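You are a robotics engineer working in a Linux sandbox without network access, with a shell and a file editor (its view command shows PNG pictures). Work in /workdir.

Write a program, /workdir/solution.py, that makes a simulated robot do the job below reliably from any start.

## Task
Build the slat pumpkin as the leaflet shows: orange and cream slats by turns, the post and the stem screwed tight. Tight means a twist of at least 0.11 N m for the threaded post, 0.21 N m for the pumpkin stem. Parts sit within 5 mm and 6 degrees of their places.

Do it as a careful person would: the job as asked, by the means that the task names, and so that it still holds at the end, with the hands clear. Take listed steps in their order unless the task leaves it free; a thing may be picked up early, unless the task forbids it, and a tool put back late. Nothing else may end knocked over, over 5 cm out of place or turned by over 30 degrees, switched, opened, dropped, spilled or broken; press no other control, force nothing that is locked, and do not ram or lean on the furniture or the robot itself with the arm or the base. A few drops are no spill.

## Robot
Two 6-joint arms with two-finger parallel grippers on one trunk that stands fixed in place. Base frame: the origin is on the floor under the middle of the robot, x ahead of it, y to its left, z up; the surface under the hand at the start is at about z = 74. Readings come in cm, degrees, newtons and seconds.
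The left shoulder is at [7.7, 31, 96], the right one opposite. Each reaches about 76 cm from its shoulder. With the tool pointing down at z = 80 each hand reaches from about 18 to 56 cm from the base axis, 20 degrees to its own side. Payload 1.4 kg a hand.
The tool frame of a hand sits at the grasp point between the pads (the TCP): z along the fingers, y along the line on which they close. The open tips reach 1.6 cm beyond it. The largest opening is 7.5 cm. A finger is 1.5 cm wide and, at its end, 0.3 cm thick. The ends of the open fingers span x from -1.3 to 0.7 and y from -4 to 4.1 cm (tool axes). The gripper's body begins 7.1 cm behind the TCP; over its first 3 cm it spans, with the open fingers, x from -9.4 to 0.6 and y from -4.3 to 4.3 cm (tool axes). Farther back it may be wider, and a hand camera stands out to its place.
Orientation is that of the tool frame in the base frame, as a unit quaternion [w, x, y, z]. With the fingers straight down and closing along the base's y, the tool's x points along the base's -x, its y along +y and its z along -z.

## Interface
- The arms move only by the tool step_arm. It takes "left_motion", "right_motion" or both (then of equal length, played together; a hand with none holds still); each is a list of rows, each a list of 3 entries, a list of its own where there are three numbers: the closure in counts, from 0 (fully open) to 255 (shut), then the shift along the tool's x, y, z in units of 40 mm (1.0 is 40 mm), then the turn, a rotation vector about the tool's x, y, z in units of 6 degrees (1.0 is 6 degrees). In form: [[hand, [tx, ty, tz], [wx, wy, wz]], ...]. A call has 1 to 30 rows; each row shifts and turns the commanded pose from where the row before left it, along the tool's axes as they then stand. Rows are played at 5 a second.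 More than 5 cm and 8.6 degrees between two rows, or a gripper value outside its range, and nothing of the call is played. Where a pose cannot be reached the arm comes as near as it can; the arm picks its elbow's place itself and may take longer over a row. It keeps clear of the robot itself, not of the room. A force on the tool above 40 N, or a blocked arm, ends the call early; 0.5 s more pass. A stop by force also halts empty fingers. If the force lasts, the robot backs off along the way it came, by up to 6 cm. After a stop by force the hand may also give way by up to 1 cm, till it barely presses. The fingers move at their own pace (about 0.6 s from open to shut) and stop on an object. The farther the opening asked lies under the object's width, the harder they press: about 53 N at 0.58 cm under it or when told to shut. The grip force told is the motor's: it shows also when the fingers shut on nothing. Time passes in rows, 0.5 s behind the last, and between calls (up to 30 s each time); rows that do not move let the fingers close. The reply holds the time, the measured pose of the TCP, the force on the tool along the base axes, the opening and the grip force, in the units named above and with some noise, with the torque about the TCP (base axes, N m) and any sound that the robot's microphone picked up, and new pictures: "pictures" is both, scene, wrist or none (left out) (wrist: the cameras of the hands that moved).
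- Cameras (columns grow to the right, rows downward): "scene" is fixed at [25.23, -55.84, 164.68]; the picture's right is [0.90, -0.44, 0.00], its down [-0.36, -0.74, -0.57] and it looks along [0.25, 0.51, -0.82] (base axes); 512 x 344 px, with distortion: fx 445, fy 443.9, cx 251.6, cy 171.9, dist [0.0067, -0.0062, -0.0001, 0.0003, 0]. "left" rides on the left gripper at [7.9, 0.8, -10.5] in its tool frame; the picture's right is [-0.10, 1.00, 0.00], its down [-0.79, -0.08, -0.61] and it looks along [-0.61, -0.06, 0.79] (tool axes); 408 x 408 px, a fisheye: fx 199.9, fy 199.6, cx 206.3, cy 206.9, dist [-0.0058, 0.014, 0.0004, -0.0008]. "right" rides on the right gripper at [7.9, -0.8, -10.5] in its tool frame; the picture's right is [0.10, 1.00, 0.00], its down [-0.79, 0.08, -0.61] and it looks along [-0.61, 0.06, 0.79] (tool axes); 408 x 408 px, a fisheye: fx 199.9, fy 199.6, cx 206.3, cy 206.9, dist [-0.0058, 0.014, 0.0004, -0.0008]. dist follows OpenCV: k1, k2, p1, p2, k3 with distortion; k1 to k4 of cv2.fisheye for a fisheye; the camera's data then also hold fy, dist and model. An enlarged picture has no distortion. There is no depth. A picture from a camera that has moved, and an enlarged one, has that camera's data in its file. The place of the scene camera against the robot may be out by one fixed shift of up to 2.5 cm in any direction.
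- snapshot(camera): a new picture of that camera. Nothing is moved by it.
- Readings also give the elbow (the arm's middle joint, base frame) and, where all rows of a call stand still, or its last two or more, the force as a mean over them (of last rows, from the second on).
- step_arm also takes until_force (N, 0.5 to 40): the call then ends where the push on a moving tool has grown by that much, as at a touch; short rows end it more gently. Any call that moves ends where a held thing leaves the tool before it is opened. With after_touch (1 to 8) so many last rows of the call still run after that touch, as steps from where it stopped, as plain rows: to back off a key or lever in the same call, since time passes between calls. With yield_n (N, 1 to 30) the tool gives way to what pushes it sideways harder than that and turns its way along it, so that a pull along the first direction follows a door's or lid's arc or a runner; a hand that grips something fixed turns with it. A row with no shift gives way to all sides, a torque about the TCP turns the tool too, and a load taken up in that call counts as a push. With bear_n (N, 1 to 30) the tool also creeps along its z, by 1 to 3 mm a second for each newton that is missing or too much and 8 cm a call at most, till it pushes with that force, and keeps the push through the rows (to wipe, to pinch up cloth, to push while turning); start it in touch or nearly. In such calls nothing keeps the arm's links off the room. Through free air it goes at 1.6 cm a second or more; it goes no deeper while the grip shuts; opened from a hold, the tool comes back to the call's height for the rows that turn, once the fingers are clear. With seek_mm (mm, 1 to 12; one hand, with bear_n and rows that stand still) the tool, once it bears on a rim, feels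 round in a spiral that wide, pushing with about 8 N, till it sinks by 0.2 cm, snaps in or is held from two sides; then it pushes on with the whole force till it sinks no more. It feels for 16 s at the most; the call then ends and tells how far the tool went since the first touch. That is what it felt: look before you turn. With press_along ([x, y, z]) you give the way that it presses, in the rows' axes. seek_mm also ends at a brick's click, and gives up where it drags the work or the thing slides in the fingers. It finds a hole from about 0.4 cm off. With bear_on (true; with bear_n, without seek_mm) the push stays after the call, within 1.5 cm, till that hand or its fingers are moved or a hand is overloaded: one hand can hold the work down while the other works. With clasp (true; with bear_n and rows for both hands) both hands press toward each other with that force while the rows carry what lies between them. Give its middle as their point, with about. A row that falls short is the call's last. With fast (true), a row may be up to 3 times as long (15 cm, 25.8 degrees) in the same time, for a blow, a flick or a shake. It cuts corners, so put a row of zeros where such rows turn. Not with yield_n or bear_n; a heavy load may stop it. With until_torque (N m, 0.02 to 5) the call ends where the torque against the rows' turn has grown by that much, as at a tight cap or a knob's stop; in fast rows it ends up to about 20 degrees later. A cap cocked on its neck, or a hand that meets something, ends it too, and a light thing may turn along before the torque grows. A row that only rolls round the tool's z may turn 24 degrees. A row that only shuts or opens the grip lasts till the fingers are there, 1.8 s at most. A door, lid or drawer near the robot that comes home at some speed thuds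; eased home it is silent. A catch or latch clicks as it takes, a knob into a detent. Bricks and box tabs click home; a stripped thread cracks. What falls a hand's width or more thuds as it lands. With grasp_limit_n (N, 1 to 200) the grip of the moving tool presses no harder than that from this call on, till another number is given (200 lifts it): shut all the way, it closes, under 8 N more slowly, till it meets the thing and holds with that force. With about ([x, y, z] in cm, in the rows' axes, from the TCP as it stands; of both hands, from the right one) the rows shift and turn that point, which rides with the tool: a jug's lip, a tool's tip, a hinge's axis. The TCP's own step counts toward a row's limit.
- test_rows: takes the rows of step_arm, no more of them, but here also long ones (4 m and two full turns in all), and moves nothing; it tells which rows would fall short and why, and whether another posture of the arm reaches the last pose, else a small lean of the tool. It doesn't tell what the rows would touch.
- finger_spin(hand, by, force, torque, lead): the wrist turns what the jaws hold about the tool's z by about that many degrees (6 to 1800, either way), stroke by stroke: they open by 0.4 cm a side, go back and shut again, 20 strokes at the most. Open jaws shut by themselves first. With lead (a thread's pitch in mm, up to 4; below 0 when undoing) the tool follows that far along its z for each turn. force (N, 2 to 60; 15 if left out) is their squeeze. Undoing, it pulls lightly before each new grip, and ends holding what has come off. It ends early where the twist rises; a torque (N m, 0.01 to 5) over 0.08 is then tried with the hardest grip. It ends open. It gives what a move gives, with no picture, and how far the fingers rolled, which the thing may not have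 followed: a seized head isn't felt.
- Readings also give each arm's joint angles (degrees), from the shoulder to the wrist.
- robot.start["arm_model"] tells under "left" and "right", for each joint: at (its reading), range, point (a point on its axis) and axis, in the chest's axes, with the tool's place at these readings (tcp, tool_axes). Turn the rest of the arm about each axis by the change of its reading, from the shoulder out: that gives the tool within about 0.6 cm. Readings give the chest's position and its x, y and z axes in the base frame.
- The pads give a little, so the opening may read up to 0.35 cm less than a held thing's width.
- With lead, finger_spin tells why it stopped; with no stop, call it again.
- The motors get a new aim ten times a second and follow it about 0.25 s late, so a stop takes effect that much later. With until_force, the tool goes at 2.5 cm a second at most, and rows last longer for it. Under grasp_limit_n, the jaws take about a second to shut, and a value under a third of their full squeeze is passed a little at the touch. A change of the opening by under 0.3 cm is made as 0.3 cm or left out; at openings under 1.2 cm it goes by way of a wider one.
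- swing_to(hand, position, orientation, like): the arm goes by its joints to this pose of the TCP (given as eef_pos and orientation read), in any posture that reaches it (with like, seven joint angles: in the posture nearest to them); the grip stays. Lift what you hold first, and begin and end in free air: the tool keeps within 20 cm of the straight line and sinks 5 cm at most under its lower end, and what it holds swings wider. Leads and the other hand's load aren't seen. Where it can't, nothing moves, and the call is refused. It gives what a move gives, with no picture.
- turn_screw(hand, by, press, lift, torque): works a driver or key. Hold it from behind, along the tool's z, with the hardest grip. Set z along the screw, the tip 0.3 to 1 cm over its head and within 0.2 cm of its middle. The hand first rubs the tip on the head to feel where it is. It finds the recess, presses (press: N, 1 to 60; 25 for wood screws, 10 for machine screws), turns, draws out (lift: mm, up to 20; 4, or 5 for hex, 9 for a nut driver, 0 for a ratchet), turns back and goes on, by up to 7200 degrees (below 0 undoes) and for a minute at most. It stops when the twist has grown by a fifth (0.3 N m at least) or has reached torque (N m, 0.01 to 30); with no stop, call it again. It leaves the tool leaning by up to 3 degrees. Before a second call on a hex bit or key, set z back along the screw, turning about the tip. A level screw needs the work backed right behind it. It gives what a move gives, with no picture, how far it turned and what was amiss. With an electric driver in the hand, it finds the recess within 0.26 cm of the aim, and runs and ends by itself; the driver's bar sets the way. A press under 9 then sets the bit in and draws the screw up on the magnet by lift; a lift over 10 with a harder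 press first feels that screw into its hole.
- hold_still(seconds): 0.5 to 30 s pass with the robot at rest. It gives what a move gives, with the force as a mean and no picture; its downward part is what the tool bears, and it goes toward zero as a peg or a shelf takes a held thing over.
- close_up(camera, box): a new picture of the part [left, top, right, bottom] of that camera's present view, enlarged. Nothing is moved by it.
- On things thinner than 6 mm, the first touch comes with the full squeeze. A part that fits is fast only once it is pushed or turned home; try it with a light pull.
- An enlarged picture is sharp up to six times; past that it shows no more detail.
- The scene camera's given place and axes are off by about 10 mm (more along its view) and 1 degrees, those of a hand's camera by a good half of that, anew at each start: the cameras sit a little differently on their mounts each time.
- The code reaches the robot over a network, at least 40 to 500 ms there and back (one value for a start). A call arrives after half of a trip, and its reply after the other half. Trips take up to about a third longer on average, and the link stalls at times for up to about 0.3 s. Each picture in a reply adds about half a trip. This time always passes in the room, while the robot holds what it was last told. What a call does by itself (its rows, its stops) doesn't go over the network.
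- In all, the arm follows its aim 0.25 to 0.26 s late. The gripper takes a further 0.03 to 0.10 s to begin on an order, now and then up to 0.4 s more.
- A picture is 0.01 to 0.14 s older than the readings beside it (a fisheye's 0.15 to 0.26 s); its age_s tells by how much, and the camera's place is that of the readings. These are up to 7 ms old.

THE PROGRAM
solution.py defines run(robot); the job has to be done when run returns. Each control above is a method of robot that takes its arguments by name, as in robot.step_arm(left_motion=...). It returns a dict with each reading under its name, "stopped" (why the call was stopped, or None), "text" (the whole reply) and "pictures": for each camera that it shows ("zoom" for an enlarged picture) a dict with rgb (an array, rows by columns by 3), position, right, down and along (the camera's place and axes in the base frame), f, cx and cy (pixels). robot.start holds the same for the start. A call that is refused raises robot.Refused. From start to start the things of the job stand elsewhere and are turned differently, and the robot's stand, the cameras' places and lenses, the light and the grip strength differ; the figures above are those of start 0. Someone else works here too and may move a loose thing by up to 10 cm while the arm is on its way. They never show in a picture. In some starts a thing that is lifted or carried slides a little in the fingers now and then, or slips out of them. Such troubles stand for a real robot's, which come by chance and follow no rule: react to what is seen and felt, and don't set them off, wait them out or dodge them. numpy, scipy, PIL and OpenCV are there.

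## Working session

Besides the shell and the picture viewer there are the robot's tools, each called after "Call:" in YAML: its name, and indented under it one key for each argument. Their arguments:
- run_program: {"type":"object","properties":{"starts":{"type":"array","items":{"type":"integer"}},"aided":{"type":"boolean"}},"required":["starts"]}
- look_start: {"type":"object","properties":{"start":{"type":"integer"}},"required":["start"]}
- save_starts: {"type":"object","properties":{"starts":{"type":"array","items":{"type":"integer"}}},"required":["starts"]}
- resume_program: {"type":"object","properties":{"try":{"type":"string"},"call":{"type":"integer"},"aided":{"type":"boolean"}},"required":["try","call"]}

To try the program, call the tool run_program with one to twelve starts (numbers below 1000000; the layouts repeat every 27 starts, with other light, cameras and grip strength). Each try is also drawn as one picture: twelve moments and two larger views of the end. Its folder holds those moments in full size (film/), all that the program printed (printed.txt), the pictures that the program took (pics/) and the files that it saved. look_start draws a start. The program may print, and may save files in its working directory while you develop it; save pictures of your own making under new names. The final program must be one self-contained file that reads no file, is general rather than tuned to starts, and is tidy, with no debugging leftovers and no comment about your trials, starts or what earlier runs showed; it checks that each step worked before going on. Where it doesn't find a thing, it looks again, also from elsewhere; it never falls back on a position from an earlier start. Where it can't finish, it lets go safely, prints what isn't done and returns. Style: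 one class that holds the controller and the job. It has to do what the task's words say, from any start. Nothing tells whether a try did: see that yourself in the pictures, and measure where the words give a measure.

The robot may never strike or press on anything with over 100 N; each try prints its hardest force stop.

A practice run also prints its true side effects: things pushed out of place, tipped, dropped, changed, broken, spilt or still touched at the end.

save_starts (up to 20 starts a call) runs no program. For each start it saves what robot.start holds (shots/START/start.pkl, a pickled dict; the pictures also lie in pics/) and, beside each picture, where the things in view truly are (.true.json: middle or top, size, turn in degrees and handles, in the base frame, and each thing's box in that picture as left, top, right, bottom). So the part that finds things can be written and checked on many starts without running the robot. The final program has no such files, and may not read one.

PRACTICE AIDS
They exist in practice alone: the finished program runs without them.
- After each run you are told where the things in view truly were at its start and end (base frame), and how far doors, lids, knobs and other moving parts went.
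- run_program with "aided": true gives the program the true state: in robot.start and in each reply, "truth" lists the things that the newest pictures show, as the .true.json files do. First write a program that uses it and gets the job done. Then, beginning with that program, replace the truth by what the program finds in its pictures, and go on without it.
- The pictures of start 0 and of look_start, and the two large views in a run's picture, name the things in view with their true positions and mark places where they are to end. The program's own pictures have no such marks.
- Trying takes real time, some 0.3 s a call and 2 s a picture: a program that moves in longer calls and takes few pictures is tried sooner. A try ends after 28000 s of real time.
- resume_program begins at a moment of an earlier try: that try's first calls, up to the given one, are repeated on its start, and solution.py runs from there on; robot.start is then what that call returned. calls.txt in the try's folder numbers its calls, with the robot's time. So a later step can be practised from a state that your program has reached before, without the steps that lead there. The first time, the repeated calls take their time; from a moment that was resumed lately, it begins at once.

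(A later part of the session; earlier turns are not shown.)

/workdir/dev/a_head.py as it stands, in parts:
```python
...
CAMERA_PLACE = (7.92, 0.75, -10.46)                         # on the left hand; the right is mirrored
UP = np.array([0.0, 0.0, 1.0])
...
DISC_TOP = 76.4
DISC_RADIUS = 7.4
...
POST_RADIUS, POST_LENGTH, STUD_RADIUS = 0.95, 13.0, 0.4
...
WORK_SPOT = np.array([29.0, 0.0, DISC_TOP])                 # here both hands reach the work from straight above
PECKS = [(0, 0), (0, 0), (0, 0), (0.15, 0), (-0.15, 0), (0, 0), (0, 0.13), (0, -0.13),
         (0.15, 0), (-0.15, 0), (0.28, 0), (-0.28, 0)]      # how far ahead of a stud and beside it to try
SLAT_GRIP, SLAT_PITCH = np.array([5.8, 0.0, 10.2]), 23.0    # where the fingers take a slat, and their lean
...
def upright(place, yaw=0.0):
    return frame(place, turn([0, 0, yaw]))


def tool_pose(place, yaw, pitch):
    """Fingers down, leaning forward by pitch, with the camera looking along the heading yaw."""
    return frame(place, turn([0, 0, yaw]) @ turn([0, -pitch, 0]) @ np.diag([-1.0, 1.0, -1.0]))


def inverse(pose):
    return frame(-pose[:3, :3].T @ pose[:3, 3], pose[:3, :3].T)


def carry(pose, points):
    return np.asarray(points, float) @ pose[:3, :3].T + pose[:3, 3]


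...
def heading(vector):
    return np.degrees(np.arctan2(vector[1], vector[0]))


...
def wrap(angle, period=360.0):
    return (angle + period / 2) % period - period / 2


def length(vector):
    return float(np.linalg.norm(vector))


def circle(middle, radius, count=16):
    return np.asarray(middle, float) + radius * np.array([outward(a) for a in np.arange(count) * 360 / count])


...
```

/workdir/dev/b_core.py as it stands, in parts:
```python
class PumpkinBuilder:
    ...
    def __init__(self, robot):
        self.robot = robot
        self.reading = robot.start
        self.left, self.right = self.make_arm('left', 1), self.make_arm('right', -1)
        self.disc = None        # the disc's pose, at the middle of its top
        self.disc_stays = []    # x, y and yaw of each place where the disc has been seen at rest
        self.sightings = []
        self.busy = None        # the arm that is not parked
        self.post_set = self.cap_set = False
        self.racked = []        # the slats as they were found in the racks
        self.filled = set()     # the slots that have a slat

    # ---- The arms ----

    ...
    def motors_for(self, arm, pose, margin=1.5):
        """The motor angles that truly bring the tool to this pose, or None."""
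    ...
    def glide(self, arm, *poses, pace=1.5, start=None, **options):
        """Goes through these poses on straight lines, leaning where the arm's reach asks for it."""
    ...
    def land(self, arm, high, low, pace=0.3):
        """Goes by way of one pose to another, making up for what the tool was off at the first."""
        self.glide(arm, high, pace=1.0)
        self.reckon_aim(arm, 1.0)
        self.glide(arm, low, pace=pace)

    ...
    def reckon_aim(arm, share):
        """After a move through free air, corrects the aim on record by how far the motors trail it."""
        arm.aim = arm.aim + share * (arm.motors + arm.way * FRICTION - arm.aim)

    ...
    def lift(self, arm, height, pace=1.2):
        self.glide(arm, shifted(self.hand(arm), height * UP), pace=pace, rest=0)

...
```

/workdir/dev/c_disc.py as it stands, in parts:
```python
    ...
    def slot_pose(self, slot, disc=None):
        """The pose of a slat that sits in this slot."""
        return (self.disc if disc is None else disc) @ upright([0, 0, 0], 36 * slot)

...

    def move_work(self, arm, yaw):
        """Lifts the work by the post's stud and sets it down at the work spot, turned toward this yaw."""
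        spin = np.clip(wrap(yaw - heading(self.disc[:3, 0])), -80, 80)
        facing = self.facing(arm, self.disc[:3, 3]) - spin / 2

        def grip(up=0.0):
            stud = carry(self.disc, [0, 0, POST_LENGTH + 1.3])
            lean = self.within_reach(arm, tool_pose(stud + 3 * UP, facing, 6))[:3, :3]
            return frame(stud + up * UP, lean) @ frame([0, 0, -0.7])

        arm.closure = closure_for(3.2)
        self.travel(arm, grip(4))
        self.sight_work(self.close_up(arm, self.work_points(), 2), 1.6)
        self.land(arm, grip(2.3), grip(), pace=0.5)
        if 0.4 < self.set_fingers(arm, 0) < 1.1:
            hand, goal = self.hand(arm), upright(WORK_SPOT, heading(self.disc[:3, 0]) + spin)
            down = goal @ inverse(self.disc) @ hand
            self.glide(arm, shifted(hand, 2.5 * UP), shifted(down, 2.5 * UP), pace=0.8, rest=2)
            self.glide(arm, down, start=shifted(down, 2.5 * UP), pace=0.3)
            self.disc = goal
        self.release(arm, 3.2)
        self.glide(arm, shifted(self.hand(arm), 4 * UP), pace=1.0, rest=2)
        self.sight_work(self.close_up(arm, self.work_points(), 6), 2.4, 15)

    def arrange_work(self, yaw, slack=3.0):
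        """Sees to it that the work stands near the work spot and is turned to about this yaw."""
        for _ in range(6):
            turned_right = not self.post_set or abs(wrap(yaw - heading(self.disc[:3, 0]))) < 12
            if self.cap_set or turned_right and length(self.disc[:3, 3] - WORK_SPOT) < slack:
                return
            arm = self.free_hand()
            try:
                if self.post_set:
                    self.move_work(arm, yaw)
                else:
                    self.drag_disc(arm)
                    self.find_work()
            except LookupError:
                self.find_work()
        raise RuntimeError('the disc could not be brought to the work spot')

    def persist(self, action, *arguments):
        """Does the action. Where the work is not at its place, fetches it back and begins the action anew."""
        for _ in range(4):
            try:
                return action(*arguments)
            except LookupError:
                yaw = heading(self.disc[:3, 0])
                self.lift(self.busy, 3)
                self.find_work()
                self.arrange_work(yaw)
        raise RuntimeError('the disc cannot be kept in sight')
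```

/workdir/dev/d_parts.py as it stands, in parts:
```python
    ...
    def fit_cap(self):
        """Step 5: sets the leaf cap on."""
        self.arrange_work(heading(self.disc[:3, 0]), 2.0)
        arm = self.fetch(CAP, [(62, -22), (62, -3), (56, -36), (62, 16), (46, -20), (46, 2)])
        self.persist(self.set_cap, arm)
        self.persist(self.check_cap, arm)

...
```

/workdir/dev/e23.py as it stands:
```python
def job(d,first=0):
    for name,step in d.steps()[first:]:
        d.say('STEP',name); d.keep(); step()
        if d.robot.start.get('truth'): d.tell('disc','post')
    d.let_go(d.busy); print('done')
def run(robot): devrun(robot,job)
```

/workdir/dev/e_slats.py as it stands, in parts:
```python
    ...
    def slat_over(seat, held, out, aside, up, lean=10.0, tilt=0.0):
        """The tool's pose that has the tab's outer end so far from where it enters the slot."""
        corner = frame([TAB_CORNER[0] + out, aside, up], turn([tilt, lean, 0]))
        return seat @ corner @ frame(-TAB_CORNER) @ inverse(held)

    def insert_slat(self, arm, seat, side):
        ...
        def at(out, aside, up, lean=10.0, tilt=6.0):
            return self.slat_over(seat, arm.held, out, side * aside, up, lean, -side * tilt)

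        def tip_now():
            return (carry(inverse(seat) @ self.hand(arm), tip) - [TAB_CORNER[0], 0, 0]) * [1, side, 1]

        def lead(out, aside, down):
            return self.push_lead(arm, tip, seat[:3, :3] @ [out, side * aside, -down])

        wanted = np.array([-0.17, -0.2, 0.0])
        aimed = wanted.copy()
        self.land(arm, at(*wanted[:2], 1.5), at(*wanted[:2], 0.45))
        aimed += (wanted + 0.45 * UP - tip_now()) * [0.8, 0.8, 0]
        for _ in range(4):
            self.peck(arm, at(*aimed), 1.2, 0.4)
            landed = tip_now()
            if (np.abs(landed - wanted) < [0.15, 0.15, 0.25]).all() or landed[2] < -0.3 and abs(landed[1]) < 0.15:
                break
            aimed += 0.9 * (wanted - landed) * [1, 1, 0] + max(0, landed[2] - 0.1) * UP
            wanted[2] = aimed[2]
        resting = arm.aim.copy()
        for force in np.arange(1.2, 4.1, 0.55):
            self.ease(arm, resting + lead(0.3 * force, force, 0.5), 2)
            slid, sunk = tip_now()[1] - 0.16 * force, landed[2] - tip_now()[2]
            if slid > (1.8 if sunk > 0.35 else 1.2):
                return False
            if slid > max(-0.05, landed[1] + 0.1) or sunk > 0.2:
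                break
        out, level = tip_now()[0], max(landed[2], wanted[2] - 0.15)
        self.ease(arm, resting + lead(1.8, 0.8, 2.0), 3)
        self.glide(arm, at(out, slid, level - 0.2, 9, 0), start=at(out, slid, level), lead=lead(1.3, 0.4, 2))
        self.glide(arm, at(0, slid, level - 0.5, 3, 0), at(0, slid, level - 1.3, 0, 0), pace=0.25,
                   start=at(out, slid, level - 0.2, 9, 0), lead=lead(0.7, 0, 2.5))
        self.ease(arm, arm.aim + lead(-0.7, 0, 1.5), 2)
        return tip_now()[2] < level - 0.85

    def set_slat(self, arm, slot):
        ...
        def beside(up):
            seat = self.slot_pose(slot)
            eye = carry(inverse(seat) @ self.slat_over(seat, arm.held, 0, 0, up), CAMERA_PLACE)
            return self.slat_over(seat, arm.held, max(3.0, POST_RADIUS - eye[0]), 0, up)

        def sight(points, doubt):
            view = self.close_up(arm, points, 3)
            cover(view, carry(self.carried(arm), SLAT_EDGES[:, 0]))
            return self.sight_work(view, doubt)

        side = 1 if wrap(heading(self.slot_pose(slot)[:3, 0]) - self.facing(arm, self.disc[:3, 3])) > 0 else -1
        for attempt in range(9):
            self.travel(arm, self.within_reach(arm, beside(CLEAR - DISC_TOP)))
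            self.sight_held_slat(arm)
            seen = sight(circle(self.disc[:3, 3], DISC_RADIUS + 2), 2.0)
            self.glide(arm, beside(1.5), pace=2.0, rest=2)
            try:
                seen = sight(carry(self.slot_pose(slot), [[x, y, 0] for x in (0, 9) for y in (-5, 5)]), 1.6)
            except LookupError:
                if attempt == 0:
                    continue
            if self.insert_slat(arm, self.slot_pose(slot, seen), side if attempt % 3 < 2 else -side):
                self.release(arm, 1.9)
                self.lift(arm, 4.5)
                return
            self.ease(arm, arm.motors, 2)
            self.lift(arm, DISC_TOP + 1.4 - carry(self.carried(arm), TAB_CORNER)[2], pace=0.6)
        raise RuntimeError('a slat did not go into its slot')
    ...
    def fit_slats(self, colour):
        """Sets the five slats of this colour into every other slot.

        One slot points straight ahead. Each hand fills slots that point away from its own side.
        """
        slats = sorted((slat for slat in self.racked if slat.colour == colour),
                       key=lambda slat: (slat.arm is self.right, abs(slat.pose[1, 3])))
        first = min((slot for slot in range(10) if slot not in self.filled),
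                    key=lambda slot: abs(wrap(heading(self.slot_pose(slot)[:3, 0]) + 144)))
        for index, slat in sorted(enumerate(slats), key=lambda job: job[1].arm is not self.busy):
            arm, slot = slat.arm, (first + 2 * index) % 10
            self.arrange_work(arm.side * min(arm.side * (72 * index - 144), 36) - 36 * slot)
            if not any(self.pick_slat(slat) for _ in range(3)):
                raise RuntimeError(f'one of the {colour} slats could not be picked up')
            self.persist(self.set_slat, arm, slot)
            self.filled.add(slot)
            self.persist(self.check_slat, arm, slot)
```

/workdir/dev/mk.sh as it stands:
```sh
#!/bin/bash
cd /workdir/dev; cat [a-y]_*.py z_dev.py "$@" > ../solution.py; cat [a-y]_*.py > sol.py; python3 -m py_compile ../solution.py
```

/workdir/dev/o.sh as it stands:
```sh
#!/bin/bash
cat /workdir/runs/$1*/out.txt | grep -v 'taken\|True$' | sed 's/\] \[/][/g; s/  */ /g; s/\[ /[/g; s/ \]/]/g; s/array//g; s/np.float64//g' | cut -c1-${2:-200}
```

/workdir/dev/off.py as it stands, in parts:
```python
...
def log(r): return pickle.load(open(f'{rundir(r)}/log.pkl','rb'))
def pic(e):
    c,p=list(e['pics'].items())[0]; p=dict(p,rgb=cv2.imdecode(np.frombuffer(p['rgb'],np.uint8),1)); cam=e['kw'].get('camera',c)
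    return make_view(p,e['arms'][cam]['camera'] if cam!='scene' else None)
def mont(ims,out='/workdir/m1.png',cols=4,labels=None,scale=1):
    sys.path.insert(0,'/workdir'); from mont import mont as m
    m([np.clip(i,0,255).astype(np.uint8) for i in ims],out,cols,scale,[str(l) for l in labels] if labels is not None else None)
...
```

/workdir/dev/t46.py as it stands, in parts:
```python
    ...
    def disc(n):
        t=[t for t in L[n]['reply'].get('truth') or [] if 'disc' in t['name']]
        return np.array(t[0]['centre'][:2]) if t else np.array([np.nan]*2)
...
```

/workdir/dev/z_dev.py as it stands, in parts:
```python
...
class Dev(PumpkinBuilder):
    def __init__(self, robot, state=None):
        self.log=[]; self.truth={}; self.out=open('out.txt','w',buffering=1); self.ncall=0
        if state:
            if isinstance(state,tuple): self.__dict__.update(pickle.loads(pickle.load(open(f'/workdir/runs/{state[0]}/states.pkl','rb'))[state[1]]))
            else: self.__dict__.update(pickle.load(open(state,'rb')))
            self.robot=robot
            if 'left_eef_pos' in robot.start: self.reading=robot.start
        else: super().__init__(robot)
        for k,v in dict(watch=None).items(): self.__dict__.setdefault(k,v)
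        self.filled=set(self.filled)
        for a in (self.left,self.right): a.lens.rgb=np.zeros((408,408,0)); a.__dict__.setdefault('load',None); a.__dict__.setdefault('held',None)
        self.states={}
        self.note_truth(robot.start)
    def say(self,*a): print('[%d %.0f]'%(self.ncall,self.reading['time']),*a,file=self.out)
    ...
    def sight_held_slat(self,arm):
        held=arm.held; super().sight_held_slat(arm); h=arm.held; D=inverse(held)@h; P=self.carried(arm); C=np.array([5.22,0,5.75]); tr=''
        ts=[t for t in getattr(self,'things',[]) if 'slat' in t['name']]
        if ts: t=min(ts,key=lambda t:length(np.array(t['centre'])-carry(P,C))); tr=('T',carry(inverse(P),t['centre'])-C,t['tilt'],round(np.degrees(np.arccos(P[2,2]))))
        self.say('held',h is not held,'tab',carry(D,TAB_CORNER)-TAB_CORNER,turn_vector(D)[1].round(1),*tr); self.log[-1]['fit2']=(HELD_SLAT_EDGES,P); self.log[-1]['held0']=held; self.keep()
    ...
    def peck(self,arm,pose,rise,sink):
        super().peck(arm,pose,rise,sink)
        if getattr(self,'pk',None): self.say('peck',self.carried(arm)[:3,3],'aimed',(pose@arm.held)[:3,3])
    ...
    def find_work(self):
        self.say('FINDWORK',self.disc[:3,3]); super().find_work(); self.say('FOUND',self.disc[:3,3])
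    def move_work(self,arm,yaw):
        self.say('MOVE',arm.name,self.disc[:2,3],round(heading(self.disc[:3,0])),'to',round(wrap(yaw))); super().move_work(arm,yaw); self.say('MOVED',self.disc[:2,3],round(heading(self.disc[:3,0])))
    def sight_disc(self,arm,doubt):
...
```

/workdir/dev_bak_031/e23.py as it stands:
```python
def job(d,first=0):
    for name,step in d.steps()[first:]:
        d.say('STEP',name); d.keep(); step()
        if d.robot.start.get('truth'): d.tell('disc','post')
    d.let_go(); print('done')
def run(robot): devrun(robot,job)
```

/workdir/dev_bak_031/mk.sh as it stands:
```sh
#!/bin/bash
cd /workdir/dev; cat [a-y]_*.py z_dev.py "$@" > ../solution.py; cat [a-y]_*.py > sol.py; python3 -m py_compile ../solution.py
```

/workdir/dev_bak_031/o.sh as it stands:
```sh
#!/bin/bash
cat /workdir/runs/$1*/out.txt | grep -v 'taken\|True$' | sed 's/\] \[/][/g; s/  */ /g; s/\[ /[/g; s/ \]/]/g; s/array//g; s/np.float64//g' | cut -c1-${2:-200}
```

```bash
cd /workdir/dev; cp -r /workdir/dev /workdir/dev_bak_033; python3 - <<'EOF'
import re
def sub(f,a,b):
    s=open(f).read(); assert s.count(a)==1,(f,a,s.count(a)); open(f,'w').write(s.replace(a,b))
sub('e_slats.py',"""        wanted = np.array([-0.17, -0.2, 0.0])
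        aimed = wanted.copy()
        self.land(arm, at(*wanted[:2], 1.5), at(*wanted[:2], 0.45))
        aimed += (wanted + 0.45 * UP - tip_now()) * [0.8, 0.8, 0]
        for _ in range(4):
            self.peck(arm, at(*aimed), 1.2, 0.4)
            landed = tip_now()
            if (np.abs(landed - wanted) < [0.15, 0.15, 0.25]).all() or landed[2] < -0.3 and abs(landed[1]) < 0.15:
                break
            aimed += 0.9 * (wanted - landed) * [1, 1, 0] + max(0, landed[2] - 0.1) * UP
            wanted[2] = aimed[2]
        resting = arm.aim.copy()
""","""        wanted, landed = np.array([-0.17, -0.2]), np.full(3, np.inf)
        self.glide(arm, at(1.0, 0, 1.7), rest=0)
        self.land(arm, at(*wanted, 1.5), at(*wanted, 0.45))
        aimed = wanted + 0.8 * (wanted - tip_now()[:2])
        for _ in range(6):
            self.peck(arm, at(*aimed, 0), 1.2, 0.4)
            last, landed = landed, tip_now()
            if landed[2] > 0.28 and abs(landed[2] - last[2]) > 0.12:    # it may have stopped in the air
                self.reckon_aim(arm, 0.7)
            elif np.abs(landed[:2] - wanted).max() < 0.15 or landed[2] < -0.3 and abs(landed[1]) < 0.15:
                break
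            else:
                aimed += 0.9 * (wanted - landed[:2])
        if landed[2] > 0.7:
            return False
        resting = arm.aim.copy()
""")
sub('e_slats.py',"max(landed[2], wanted[2] - 0.15)","max(landed[2], -0.15)")
sub('e_slats.py',"return tip_now()[2] < level - 0.85","return tip_now()[2] < min(level, 0.3) - 0.85")
sub('e_slats.py',"""            eye = carry(inverse(seat) @ self.slat_over(seat, arm.held, 0, 0, up), CAMERA_PLACE)
            return self.slat_over(seat, arm.held, max(3.0, POST_RADIUS - eye[0]), 0, up)
""","""            eye = carry(inverse(seat) @ self.slat_over(seat, arm.held, 0, 0, up, 6), CAMERA_PLACE)
            return self.slat_over(seat, arm.held, max(4.2, POST_RADIUS - eye[0]), 0, up, 6)
""")
sub('e_slats.py',"""            self.sight_held_slat(arm)
            seen = sight(circle(self.disc[:3, 3], DISC_RADIUS + 2), 2.0)
            self.glide(arm, beside(1.5), pace=2.0, rest=2)
""","""            seen = sight(circle(self.disc[:3, 3], DISC_RADIUS + 2), 2.0)
            if not self.well_placed(1.4):
                raise LookupError('the disc has strayed')
            self.glide(arm, beside(1.7), pace=2.0, rest=2)
            self.sight_held_slat(arm)
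""")
sub('e_slats.py',"""            self.arrange_work(arm.side * min(arm.side * (72 * index - 144), 36) - 36 * slot)
""","""            self.next_slot = slot, arm.side * min(arm.side * (72 * index - 144), 36)
            self.arrange_work()
""")
sub('e_slats.py',"""            self.filled.add(slot)
""","""            self.filled.add(slot)
            self.next_slot = None
""")
sub('c_disc.py',"""    def move_work(self, arm, yaw):
        \"\"\"Lifts the work by the post's stud and sets it down at the work spot, turned toward this yaw.\"\"\"
        spin = np.clip(wrap(yaw - heading(self.disc[:3, 0])), -80, 80)
""","""    def turn_needed(self):
        \"\"\"How far the work has to turn for the next slot to point the way that is wanted.\"\"\"
        if self.next_slot is None:
            return 0.0
        slot, yaw = self.next_slot
        return wrap(yaw - heading(self.slot_pose(slot)[:3, 0]))

    def well_placed(self, leeway=1.0):
        \"\"\"Whether the work stands near the work spot, where the hand can get at the next slot.\"\"\"
        if self.next_slot is None:
            return length(self.disc[:3, 3] - WORK_SPOT) < 2.0 * leeway
        rim = carry(self.slot_pose(self.next_slot[0]), [DISC_RADIUS, 0, 0])
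        return (length(self.disc[:3, 3] - WORK_SPOT) < 3.0 * leeway and abs(self.turn_needed()) < 12 * leeway
                and rim[0] > NEAREST_RIM - leeway)

    def move_work(self, arm):
        \"\"\"Lifts the work by the post's stud and sets it down at the work spot, turned for the next slot.\"\"\"
        spin = np.clip(self.turn_needed(), -80, 80)
""")
sub('c_disc.py',"""    def arrange_work(self, yaw, slack=3.0):
        \"\"\"Sees to it that the work stands near the work spot and is turned to about this yaw.\"\"\"
        for _ in range(6):
            turned_right = not self.post_set or abs(wrap(yaw - heading(self.disc[:3, 0]))) < 12
            if self.cap_set or turned_right and length(self.disc[:3, 3] - WORK_SPOT) < slack:
                return
""","""    def arrange_work(self):
        \"\"\"Sees to it that the work is well placed, as long as there is a stud to take it by.\"\"\"
        for _ in range(6):
            if self.cap_set or self.well_placed():
                return
""")
sub('c_disc.py',"self.move_work(arm, yaw)","self.move_work(arm)")
sub('c_disc.py',"""                yaw = heading(self.disc[:3, 0])
                self.lift(self.busy, 3)
                self.find_work()
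                self.arrange_work(yaw)
""","""                self.lift(self.busy, 3)
                self.find_work()
                self.arrange_work()
""")
sub('d_parts.py',"self.arrange_work(heading(self.disc[:3, 0]), 2.0)","self.arrange_work()")
sub('b_core.py',"""        self.filled = set()     # the slots that have a slat
""","""        self.filled = set()     # the slots that have a slat
        self.next_slot = None   # the slot that is being filled, and the heading that it should have
""")
sub('a_head.py',"""PECKS = [""","""NEAREST_RIM = 22.7                                          # the least x of the rim at a slot, for the wrist's sake
PECKS = [""")
sub('z_dev.py',"""    def move_work(self,arm,yaw):
        self.say('MOVE',arm.name,self.disc[:2,3],round(heading(self.disc[:3,0])),'to',round(wrap(yaw))); super().move_work(arm,yaw);""","""    def move_work(self,arm):
        self.say('MOVE',arm.name,self.disc[:2,3],round(heading(self.disc[:3,0])),'by',round(self.turn_needed())); super().move_work(arm);""")
sub('z_dev.py',"dict(watch=None)","dict(watch=None,next_slot=None)")
EOF
./mk.sh e23.py; python3 - <<'EOF'
import sys; sys.path.insert(0,'/workdir/dev')
from off import *
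b=at('033_start26',230); held=inverse(tool_pose(SLAT_GRIP,0,SLAT_PITCH))
for arm,h in ((b.right,0),(b.right,72),(b.right,84),(b.right,144),(b.left,0),(b.left,-72)):
  for x in (29,31):
    seat=upright([x,0,DISC_TOP],h); o=[]
    for lean,out in ((10,3),(6,4.2),(4,4.2)):
        eye=carry(inverse(seat)@b.slat_over(seat,held,0,0,1.7,lean),CAMERA_PLACE); O=max(out,POST_RADIUS-eye[0])
        P=b.slat_over(seat,held,O,0,1.7,lean); m=b.motors_for(arm,P); eye=carry(inverse(seat)@P,CAMERA_PLACE); f=carry(inverse(seat)@P@held,[1.12,0,0])
        o.append((round(O,1),None if m is None else round(m[2]),round(eye[0],1),round(eye[0]+(f[0]-eye[0])*eye[2]/(eye[2]-f[2]),1)))
    print(arm.name,h,x,[tuple(map(lambda v: v if v is None else float(v),t)) for t in o])
EOF
```

```text
right 0 29 [(3.2, 53.0, 0.9, 5.4), (4.6, 58.0, 1.0, 6.8), (5.2, 61.0, 0.9, 7.5)]
right 0 31 [(3.2, 41.0, 0.9, 5.4), (4.6, 48.0, 1.0, 6.8), (5.2, 52.0, 0.9, 7.5)]
right 72 29 [(3.2, 35.0, 1.0, 5.4), (4.6, 46.0, 1.0, 6.8), (5.2, 50.0, 1.0, 7.5)]
right 72 31 [(3.2, None, 0.9, 5.4), (4.6, 33.0, 0.9, 6.8), (5.2, 39.0, 0.9, 7.5)]
right 84 29 [(3.2, 44.0, 0.9, 5.4), (4.6, 51.0, 0.9, 6.8), (5.2, 55.0, 1.0, 7.5)]
right 84 31 [(3.2, 31.0, 0.9, 5.4), (4.6, 42.0, 0.9, 6.8), (5.2, 46.0, 0.9, 7.5)]
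right 144 29 [(3.2, 85.0, 1.0, 5.4), (4.6, 85.0, 0.9, 6.8), (5.2, 85.0, 1.0, 7.5)]
right 144 31 [(3.2, 81.0, 0.9, 5.4), (4.6, 81.0, 0.9, 6.8), (5.2, 81.0, 0.9, 7.5)]
left 0 29 [(3.2, 65.0, 0.9, 5.4), (4.6, 69.0, 1.0, 6.8), (5.2, 71.0, 0.9, 7.5)]
left 0 31 [(3.2, 57.0, 0.9, 5.4), (4.6, 62.0, 1.0, 6.8), (5.2, 64.0, 0.9, 7.5)]
left -72 29 [(3.2, 50.0, 1.0, 5.4), (4.6, 57.0, 1.0, 6.8), (5.2, 60.0, 1.0, 7.5)]
left -72 31 [(3.2, 42.0, 0.9, 5.4), (4.6, 50.0, 0.9, 6.8), (5.2, 54.0, 0.9, 7.5)]
```

```bash
cd /workdir/dev; python3 - <<'EOF'
def sub(f,a,b):
    s=open(f).read(); assert s.count(a)==1,(f,a,s.count(a)); open(f,'w').write(s.replace(a,b))
sub('e_slats.py',"""            eye = carry(inverse(seat) @ self.slat_over(seat, arm.held, 0, 0, up, 6), CAMERA_PLACE)
            return self.slat_over(seat, arm.held, max(4.2, POST_RADIUS - eye[0]), 0, up, 6)
""","""            eye = carry(inverse(seat) @ self.slat_over(seat, arm.held, 0, 0, up, 7.5), CAMERA_PLACE)
            return self.slat_over(seat, arm.held, max(3.5, POST_RADIUS - eye[0]), 0, up, 7.5)
""")
EOF
./mk.sh e23.py
```

```text
(no output)
```

Call:
run_program:
  starts: [16,3,26,4,7,9]
  aided: true

```text
start 16: the program ran to its end; ended at 1331 s after 825 calls; force stops 0; side effects: none; picture: runs/035_start16/film.png
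truly, at the start (base frame, cm): slotted disc middle [51.2, 4.4, 75.8], turned 180.0 degrees; orange pumpkin slat middle [50.5, 38.7, 81.7], turned 0.0 degrees; cream pumpkin slat middle [50.5, 34.6, 81.7], turned 0.0 degrees; orange pumpkin slat middle [50.5, -16.4, 81.7], turned 0.0 degrees; cream pumpkin slat middle [50.5, 26.4, 81.7], turned 0.0 degrees; orange pumpkin slat middle [50.5, 30.5, 81.7], turned 0.0 degrees; cream pumpkin slat middle [50.5, -12.3, 81.7], turned 0.0 degrees; orange pumpkin slat middle [50.5, 22.3, 81.7], turned 0.0 degrees; cream pumpkin slat middle [50.5, -28.7, 81.7], turned 0.0 degrees; orange pumpkin slat middle [50.5, -24.6, 81.7], turned 0.0 degrees; cream pumpkin slat middle [50.5, -20.5, 81.7], turned 0.0 degrees; leaf cap middle [65.4, -4.0, 75.1], turned -110.0 degrees; threaded post middle [62.5, 25.0, 82.2], turned -90.0 degrees; pumpkin stem middle [57.5, 17.2, 76.4], turned 177.0 degrees; cone pick middle [22.5, -61.5, 78.1], turned -90.0 degrees; rose pick middle [30.8, -61.4, 77.0], turned -90.0 degrees
truly, at the end (base frame, cm): slotted disc middle [28.9, 0.7, 75.8], turned -52.0 degrees; orange pumpkin slat middle [31.8, 5.1, 82.1], turned 56.0 degrees; cream pumpkin slat middle [33.8, 2.5, 82.1], turned 20.0 degrees; orange pumpkin slat middle [25.6, 4.8, 82.1], turned 129.0 degrees; cream pumpkin slat middle [32.1, -3.4, 82.1], turned -52.0 degrees; orange pumpkin slat middle [33.9, -0.7, 82.1], turned -16.0 degrees; cream pumpkin slat middle [28.7, 5.9, 82.1], turned 92.0 degrees; orange pumpkin slat middle [29.1, -4.5, 82.1], turned -88.0 degrees; cream pumpkin slat middle [26.0, -3.6, 82.1], turned -124.0 degrees; orange pumpkin slat middle [24.0, -1.0, 82.1], turned -160.0 degrees; cream pumpkin slat middle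 [23.9, 2.2, 82.1], turned 164.0 degrees; leaf cap middle [28.9, 0.7, 89.5], turned -18.0 degrees; threaded post middle [28.9, 0.7, 84.1], turned 47.0 degrees; pumpkin stem middle [28.9, 0.7, 93.0], turned -94.0 degrees; cone pick middle [22.5, -61.5, 78.1], turned -90.0 degrees; rose pick middle [30.8, -61.4, 77.0], turned -90.0 degrees
done

start 3: the program ran to its end; ended at 1688 s after 871 calls; force stops 0; side effects: none; picture: runs/035_start3/film.png
truly, at the start (base frame, cm): slotted disc middle [49.1, -3.8, 75.8], turned -23.0 degrees; orange pumpkin slat middle [50.5, 28.7, 81.7], turned 0.0 degrees; cream pumpkin slat middle [50.5, 24.6, 81.7], turned 0.0 degrees; orange pumpkin slat middle [50.5, -26.4, 81.7], turned 0.0 degrees; cream pumpkin slat middle [50.5, 16.4, 81.7], turned 0.0 degrees; orange pumpkin slat middle [50.5, 20.5, 81.7], turned 0.0 degrees; cream pumpkin slat middle [50.5, -22.3, 81.7], turned 0.0 degrees; orange pumpkin slat middle [50.5, 12.3, 81.7], turned 0.0 degrees; cream pumpkin slat middle [50.5, -38.7, 81.7], turned 0.0 degrees; orange pumpkin slat middle [50.5, -34.6, 81.7], turned 0.0 degrees; cream pumpkin slat middle [50.5, -30.5, 81.7], turned 0.0 degrees; leaf cap middle [63.0, -24.6, 75.1], turned -63.0 degrees; threaded post middle [62.5, 15.0, 82.2], turned -90.0 degrees; pumpkin stem middle [65.1, -13.3, 76.4], turned -94.0 degrees; bow tie joiner middle [45.5, 41.9, 75.6], turned -90.0 degrees; bow tie joiner middle [45.5, 48.3, 75.6], turned -90.0 degrees
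truly, at the end (base frame, cm): slotted disc middle [28.0, -0.3, 75.8], turned 165.0 degrees; orange pumpkin slat middle [24.8, 3.7, 82.1], turned 129.0 degrees; cream pumpkin slat middle [32.9, 1.5, 82.1], turned 21.0 degrees; orange pumpkin slat middle [23.2, -2.2, 82.1], turned -160.0 degrees; cream pumpkin slat middle [31.3, -4.4, 82.1], turned -51.0 degrees; orange pumpkin slat middle [30.9, 4.0, 82.1], turned 57.0 degrees; cream pumpkin slat middle [27.8, 4.9, 82.1], turned 93.0 degrees; orange pumpkin slat middle [33.1, -1.7, 82.1], turned -14.0 degrees; cream pumpkin slat middle [25.2, -4.7, 82.1], turned -123.0 degrees; orange pumpkin slat middle [28.3, -5.5, 82.1], turned -87.0 degrees; cream pumpkin slat middle [23.0, 1.0, 82.1], turned 165.0 degrees; leaf cap middle [28.0, -0.3, 89.5], turned 129.0 degrees; threaded post middle [28.0, -0.3, 84.1], turned 116.0 degrees; pumpkin stem middle [28.0, -0.3, 93.0], turned 72.0 degrees; bow tie joiner middle [45.5, 41.9, 75.6], turned -90.0 degrees; bow tie joiner middle [45.5, 48.3, 75.6], turned -90.0 degrees
done

start 26: the program ran to its end; ended at 967 s after 594 calls; force stops 0; side effects: none; picture: runs/035_start26/film.png
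truly, at the start (base frame, cm): slotted disc middle [45.8, 3.0, 75.8], turned -136.0 degrees; orange pumpkin slat middle [50.5, 38.7, 81.7], turned 0.0 degrees; cream pumpkin slat middle [50.5, 34.6, 81.7], turned 0.0 degrees; orange pumpkin slat middle [50.5, -16.4, 81.7], turned 0.0 degrees; cream pumpkin slat middle [50.5, 26.4, 81.7], turned 0.0 degrees; orange pumpkin slat middle [50.5, 30.5, 81.7], turned 0.0 degrees; cream pumpkin slat middle [50.5, -12.3, 81.7], turned 0.0 degrees; orange pumpkin slat middle [50.5, 22.3, 81.7], turned 0.0 degrees; cream pumpkin slat middle [50.5, -28.7, 81.7], turned 0.0 degrees; orange pumpkin slat middle [50.5, -24.6, 81.7], turned 0.0 degrees; cream pumpkin slat middle [50.5, -20.5, 81.7], turned 0.0 degrees; leaf cap middle [65.9, -1.7, 75.1], turned 93.0 degrees; threaded post middle [62.5, 25.0, 82.2], turned -90.0 degrees; pumpkin stem middle [62.9, 14.9, 76.4], turned -73.0 degrees; cone pick middle [22.5, -61.5, 78.1], turned -90.0 degrees; rose pick middle [30.8, -61.4, 77.0], turned -90.0 degrees
truly, at the end (base frame, cm): slotted disc middle [27.8, -0.2, 75.8], turned -109.0 degrees; orange pumpkin slat middle [31.9, -3.4, 82.1], turned -37.0 degrees; cream pumpkin slat middle [50.5, 34.6, 81.7], turned 0.0 degrees; orange pumpkin slat middle [32.1, 2.7, 82.1], turned 35.0 degrees; cream pumpkin slat middle [23.5, -3.2, 82.1], turned -144.0 degrees; orange pumpkin slat middle [26.0, -5.2, 82.1], turned -109.0 degrees; cream pumpkin slat middle [33.0, -0.4, 82.1], turned -1.0 degrees; orange pumpkin slat middle [22.5, -0.1, 82.1], turned 179.0 degrees; cream pumpkin slat middle [23.6, 3.0, 82.1], turned 142.0 degrees; orange pumpkin slat middle [26.3, 4.8, 82.1], turned 107.0 degrees; cream pumpkin slat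 middle [29.5, 4.7, 82.1], turned 70.0 degrees; leaf cap middle [65.9, -1.7, 75.1], turned 93.0 degrees; threaded post middle [27.8, -0.2, 84.1], turned -55.0 degrees; pumpkin stem middle [62.9, 14.9, 76.4], turned -73.0 degrees; cone pick middle [22.5, -61.5, 78.1], turned -90.0 degrees; rose pick middle [30.8, -61.4, 77.0], turned -90.0 degrees
EXC  self.say('FINDWORK',self.disc[:3,3]); super().find_work(); self.say('FOUND',self.disc[:3,3])
                                          ~~~~~~~~~~~~~~~~~^^
  File "solution.py", line 1083, in find_work
    raise RuntimeError('the disc was not found again')
RuntimeError: the disc was not found again

start 4: the program ran to its end; ended at 1757 s after 898 calls; force stops 0; side effects: none; picture: runs/035_start4/film.png
truly, at the start (base frame, cm): slotted disc middle [44.0, -2.5, 75.8], turned 158.0 degrees; orange pumpkin slat middle [50.5, 33.7, 81.7], turned 0.0 degrees; cream pumpkin slat middle [50.5, 29.6, 81.7], turned 0.0 degrees; orange pumpkin slat middle [50.5, -21.4, 81.7], turned 0.0 degrees; cream pumpkin slat middle [50.5, 21.4, 81.7], turned 0.0 degrees; orange pumpkin slat middle [50.5, 25.5, 81.7], turned 0.0 degrees; cream pumpkin slat middle [50.5, -17.3, 81.7], turned 0.0 degrees; orange pumpkin slat middle [50.5, 17.3, 81.7], turned 0.0 degrees; cream pumpkin slat middle [50.5, -33.7, 81.7], turned 0.0 degrees; orange pumpkin slat middle [50.5, -29.6, 81.7], turned 0.0 degrees; cream pumpkin slat middle [50.5, -25.5, 81.7], turned 0.0 degrees; leaf cap middle [64.6, -24.9, 75.1], turned 135.0 degrees; threaded post middle [62.5, 20.0, 82.2], turned -90.0 degrees; pumpkin stem middle [66.7, 9.6, 76.4], turned -9.0 degrees; bow tie joiner middle [45.5, 46.9, 75.6], turned -90.0 degrees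; cone pick middle [22.5, -66.5, 78.1], turned -90.0 degrees
truly, at the end (base frame, cm): slotted disc middle [29.2, 1.3, 75.8], turned -151.0 degrees; orange pumpkin slat middle [33.1, -2.3, 82.1], turned -42.0 degrees; cream pumpkin slat middle [24.7, -1.3, 82.1], turned -150.0 degrees; orange pumpkin slat middle [33.8, 3.8, 82.1], turned 30.0 degrees; cream pumpkin slat middle [25.4, 4.8, 82.1], turned 138.0 degrees; orange pumpkin slat middle [27.1, -3.5, 82.1], turned -114.0 degrees; cream pumpkin slat middle [30.3, -3.9, 82.1], turned -78.0 degrees; orange pumpkin slat middle [24.1, 1.8, 82.1], turned 174.0 degrees; cream pumpkin slat middle [31.4, 6.0, 82.1], turned 66.0 degrees; orange pumpkin slat middle [28.2, 6.3, 82.1], turned 101.0 degrees; cream pumpkin slat middle [34.4, 0.7, 82.1], turned -6.0 degrees; leaf cap middle [29.3, 1.2, 89.5], turned 139.0 degrees; threaded post middle [29.2, 1.3, 84.1], turned -23.0 degrees; pumpkin stem middle [29.2, 1.3, 93.0], turned -89.0 degrees; bow tie joiner middle [45.5, 46.9, 75.6], turned -90.0 degrees; bow tie joiner middle [45.5, 53.3, 75.6], turned -90.0 degrees
done

start 7: the program ran to its end; ended at 1141 s after 652 calls; force stops 0; side effects: none; picture: runs/035_start7/film.png
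truly, at the start (base frame, cm): slotted disc middle [48.0, 3.5, 75.8], turned 101.0 degrees; orange pumpkin slat middle [50.5, 38.7, 81.7], turned 0.0 degrees; cream pumpkin slat middle [50.5, 34.6, 81.7], turned 0.0 degrees; orange pumpkin slat middle [50.5, -16.4, 81.7], turned 0.0 degrees; cream pumpkin slat middle [50.5, 26.4, 81.7], turned 0.0 degrees; orange pumpkin slat middle [50.5, 30.5, 81.7], turned 0.0 degrees; cream pumpkin slat middle [50.5, -12.3, 81.7], turned 0.0 degrees; orange pumpkin slat middle [50.5, 22.3, 81.7], turned 0.0 degrees; cream pumpkin slat middle [50.5, -28.7, 81.7], turned 0.0 degrees; orange pumpkin slat middle [50.5, -24.6, 81.7], turned 0.0 degrees; cream pumpkin slat middle [50.5, -20.5, 81.7], turned 0.0 degrees; leaf cap middle [48.9, -39.4, 75.1], turned 0.0 degrees; threaded post middle [62.5, 25.0, 82.2], turned -90.0 degrees; pumpkin stem middle [56.1, 17.5, 76.4], turned 84.0 degrees; cone pick middle [22.5, -61.5, 78.1], turned -90.0 degrees; rose pick middle [30.8, -61.4, 77.0], turned -90.0 degrees
truly, at the end (base frame, cm): slotted disc middle [27.7, 0.2, 75.8], turned -143.0 degrees; orange pumpkin slat middle [31.9, 3.4, 82.1], turned 37.0 degrees; cream pumpkin slat middle [50.5, 34.6, 81.7], turned 0.0 degrees; orange pumpkin slat middle [26.0, 5.1, 82.1], turned 109.0 degrees; cream pumpkin slat middle [23.6, -2.9, 82.1], turned -142.0 degrees; orange pumpkin slat middle [32.0, -2.8, 82.1], turned -35.0 degrees; cream pumpkin slat middle [33.0, 0.3, 82.1], turned 1.0 degrees; orange pumpkin slat middle [26.2, -4.8, 82.1], turned -107.0 degrees; cream pumpkin slat middle [23.5, 3.2, 82.1], turned 144.0 degrees; orange pumpkin slat middle [22.5, 0.1, 82.1], turned -179.0 degrees; cream pumpkin slat middle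 [29.3, 5.2, 82.1], turned 72.0 degrees; leaf cap middle [48.9, -39.4, 75.1], turned 0.0 degrees; threaded post middle [27.7, 0.2, 84.1], turned 34.0 degrees; pumpkin stem middle [56.1, 17.5, 76.4], turned 84.0 degrees; cone pick middle [22.5, -61.5, 78.1], turned -90.0 degrees; rose pick middle [30.8, -61.4, 77.0], turned -90.0 degrees
EXC  self.say('FINDWORK',self.disc[:3,3]); super().find_work(); self.say('FOUND',self.disc[:3,3])
                                          ~~~~~~~~~~~~~~~~~^^
  File "solution.py", line 1083, in find_work
    raise RuntimeError('the disc was not found again')
RuntimeError: the disc was not found again

start 9: the program ran to its end; ended at 1343 s after 830 calls; force stops 0; side effects: none; picture: runs/035_start9/film.png
truly, at the start (base frame, cm): slotted disc middle [42.0, -5.7, 75.8], turned -83.0 degrees; orange pumpkin slat middle [50.5, 33.7, 81.7], turned 0.0 degrees; cream pumpkin slat middle [50.5, 29.6, 81.7], turned 0.0 degrees; orange pumpkin slat middle [50.5, -21.4, 81.7], turned 0.0 degrees; cream pumpkin slat middle [50.5, 21.4, 81.7], turned 0.0 degrees; orange pumpkin slat middle [50.5, 25.5, 81.7], turned 0.0 degrees; cream pumpkin slat middle [50.5, -17.3, 81.7], turned 0.0 degrees; orange pumpkin slat middle [50.5, 17.3, 81.7], turned 0.0 degrees; cream pumpkin slat middle [50.5, -33.7, 81.7], turned 0.0 degrees; orange pumpkin slat middle [50.5, -29.6, 81.7], turned 0.0 degrees; cream pumpkin slat middle [50.5, -25.5, 81.7], turned 0.0 degrees; leaf cap middle [56.9, -4.8, 75.1], turned 92.0 degrees; threaded post middle [62.5, 20.0, 82.2], turned -90.0 degrees; pumpkin stem middle [50.7, 8.2, 76.4], turned -65.0 degrees; cone pick middle [22.5, -66.5, 78.1], turned -90.0 degrees; bow tie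 joiner middle [45.5, 46.9, 75.6], turned -90.0 degrees
truly, at the end (base frame, cm): slotted disc middle [29.2, 1.4, 75.8], turned -161.0 degrees; orange pumpkin slat middle [26.2, -2.8, 82.1], turned -125.0 degrees; cream pumpkin slat middle [24.3, -0.3, 82.1], turned -161.0 degrees; orange pumpkin slat middle [32.3, -2.8, 82.1], turned -52.0 degrees; cream pumpkin slat middle [26.1, 5.6, 82.1], turned 127.0 degrees; orange pumpkin slat middle [24.2, 2.9, 82.1], turned 163.0 degrees; cream pumpkin slat middle [29.3, -3.8, 82.1], turned -89.0 degrees; orange pumpkin slat middle [29.1, 6.6, 82.1], turned 91.0 degrees; cream pumpkin slat middle [32.2, 5.7, 82.1], turned 55.0 degrees; orange pumpkin slat middle [34.1, 3.1, 82.1], turned 19.0 degrees; cream pumpkin slat middle [34.2, -0.1, 82.1], turned -17.0 degrees; leaf cap middle [29.2, 1.4, 89.5], turned -18.0 degrees; threaded post middle [29.2, 1.4, 84.1], turned -149.0 degrees; pumpkin stem middle [29.2, 1.4, 93.0], turned -147.0 degrees; bow tie joiner middle [45.5, 46.9, 75.6], turned -90.0 degrees; bow tie joiner middle [45.5, 53.3, 75.6], turned -90.0 degrees
done
```

```bash
cd /workdir/dev; for s in 26 7; do echo == $s; ./o.sh 035_start$s 150 | grep -B22 Traceback | head -30; done; for s in 16 3 26 4 7 9; do ./o.sh 035_start$s 120 | grep -c "INSERT.*False"; done
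```

```text
== 26
[563 914] disc (([27.95, -0.49, 76.58]), ([-0.06, -0.01, -70.72]))
[565 917] held True tab [0.08 -0. -0.16] -0.7 T [-0.04 0.03 -0.37] 9 7
[566 917] disc (([27.84, -0.69, 76.6]), ([-0.18, -0.12, -70.86]))
[567 919] . [1.11 -0.02 1.59][6. 10.3 -0.1] F [-0.5 0.6 -1.]
[568 920] . [0.02 0.23 1.32][6.1 9.9 -0.1] F [0.1 0.2 -0.3]
[569 922] . [-0.28 0.13 0.55][5.9 10.4 -0.5] F [-0.6 1. -4.3]
[570 922] . [-0.25 -0.19 0.99][5.1 10.2 0.2] F [0.8 -0.6 3.9]
[571 924] . [-0.3 0.23 0.06][6.1 10.5 -0.2] F [-0.6 1.4 -5.8]
[572 926] . [-0.21 0.15 0.02][5.9 10.3 -0.3] F [-0.3 0.2 -6.4]
[573 927] . [-0.19 0.06 0.01][5.8 10.4 -0.2] F [-0.2 -0.2 -6.5]
[574 928] . [-0.19 -0.08 0.01][5.6 10.3 -0.1] F [-0.1 -0.7 -6.7]
[575 929] . [-0.17 -0.24 -0.02][5.3 10.4 -0.2] F [0. -1.1 -7.]
[576 931] . [-0.06 -1.07 -0.34][4.1 10.1 -0.3] F [0.1 -1.5 -5.9]
[577 932] . [-0.01 -0.7 -0.33][4.7 9.8 -0.2] F [0.9 0.8 -6.7]
[578 933] . [0.08 -0.75 -0.39][-0.5 8.9 -0.7] F [1.4 -0.7 -1.6]
[579 936] . [0.05 -0.6 -1.11][-0.1 0.3 -0.8] F [1.5 0.6 -6.4]
[580 937] . [-0.02 -0.63 -1.3][-0.1 0.2 -0.7] F [0.8 0.4 -6.9]
[587 945] disc None
[588 947] FINDWORK [27.84 -0.69 76.4]
[590 951] disc None
[592 958] disc None
[594 966] disc None
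[594 966] Traceback (most recent call last):
 File "solution.py", line 1144, in persist
 return action(*arguments)
 File "solution.py", line 1540, in check_slat
 seat = self.slot_pose(slot, self.sight_work(view, 3.0))
 ~~~~~~~~~~~~~~~^^^^^^^^^^^
 File "solution.py", line 1045, in sight_work
 raise LookupError('the disc is not where it was')
== 7
[622 1085] held True tab [0.02 0.01 -0.03] -0.7 T [-0.09 -0.38 -0.48] 9 7
[623 1085] disc (([27.96, -0.75, 76.6]), ([-0.13, 0.17, 74.88]))
[624 1087] . [1.11 0.23 1.64][5.9 10. -0.2] F [-0.4 0.5 -0.6]
[625 1088] . [-0.01 0.28 1.35][5.9 9.8 0.] F [0.1 0.3 -0.4]
[626 1090] . [-0.27 0.26 0.73][6.2 10.3 -0.] F [-0.4 0.9 -4.6]
[627 1091] . [-0.11 -0.16 1.1][5.3 10.2 -0.1] F [0.4 -0.3 2.8]
[628 1093] . [-0.24 0.3 0.09][6.5 10.4 -0.1] F [-0.4 0.9 -5.4]
[629 1095] . [-0.23 0.23 0.08][6.4 10.4 -0.2] F [-0.1 -0.2 -6.]
[630 1096] . [-0.21 0.15 0.07][6.3 10.4 -0.2] F [0. -0.7 -6.2]
[631 1097] . [-0.23 -0.03 0.05][6. 10.5 -0.2] F [0.2 -1.1 -6.4]
[632 1099] . [-0.29 -0.2 0.02][5.7 10.6 -0.1] F [0.4 -1.6 -6.4]
[633 1100] . [-0.33 -0.34 0.01][5.5 10.6 -0.] F [0.6 -2.1 -6.5]
[634 1101] . [-0.2 -1.22 -0.41][4.3 10.3 -0.3] F [0.6 -2.6 -4.7]
[635 1103] . [0.05 -0.84 -0.55][4.8 10. -0.8] F [1.1 0.3 -5.4]
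[636 1104] . [0.12 -0.77 -0.51][-0.4 8.6 -0.8] F [1.3 -0.7 -0.5]
[637 1107] . [0.06 -0.67 -1.2][-0.2 0. -0.5] F [1.5 0.4 -5.7]
[638 1108] . [-0.01 -0.64 -1.23][-0.1 0.1 -0.5] F [0.9 0.4 -7.]
[645 1117] disc None
[646 1119] FINDWORK [27.96 -0.75 76.4]
[648 1123] disc None
[650 1131] disc None
[652 1140] disc None
[652 1140] Traceback (most recent call last):
 File "solution.py", line 1144, in persist
 return action(*arguments)
 File "solution.py", line 1540, in check_slat
 seat = self.slot_pose(slot, self.sight_work(view, 3.0))
 ~~~~~~~~~~~~~~~^^^^^^^^^^^
 File "solution.py", line 1045, in sight_work
 raise LookupError('the disc is not where it was')
0
1
0
1
1
0
```

```bash
cd /workdir/dev; python3 -c "
from off import *
ims=[];lab=[]
for r,ns in (('035_start26',(587,590,592,594)),('035_start7',(645,648,650,652))):
    L={e['n']:e for e in log(r)}
    for n in ns:
        e=L[n]; v=pic(e); im=np.clip(v.rgb*1.1,0,255).astype(np.uint8)
        v.hidden=np.unpackbits(e['hidden'])[:v.hidden.size].reshape(v.hidden.shape)
        cv2.drawContours(im,cv2.findContours(v.hidden,cv2.RETR_LIST,cv2.CHAIN_APPROX_NONE)[0],-1,(0,120,255),1)
        ims.append(im); lab.append(n)
mont(ims,cols=4,labels=lab,scale=0.85)
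"
```

```text
(no output)
```

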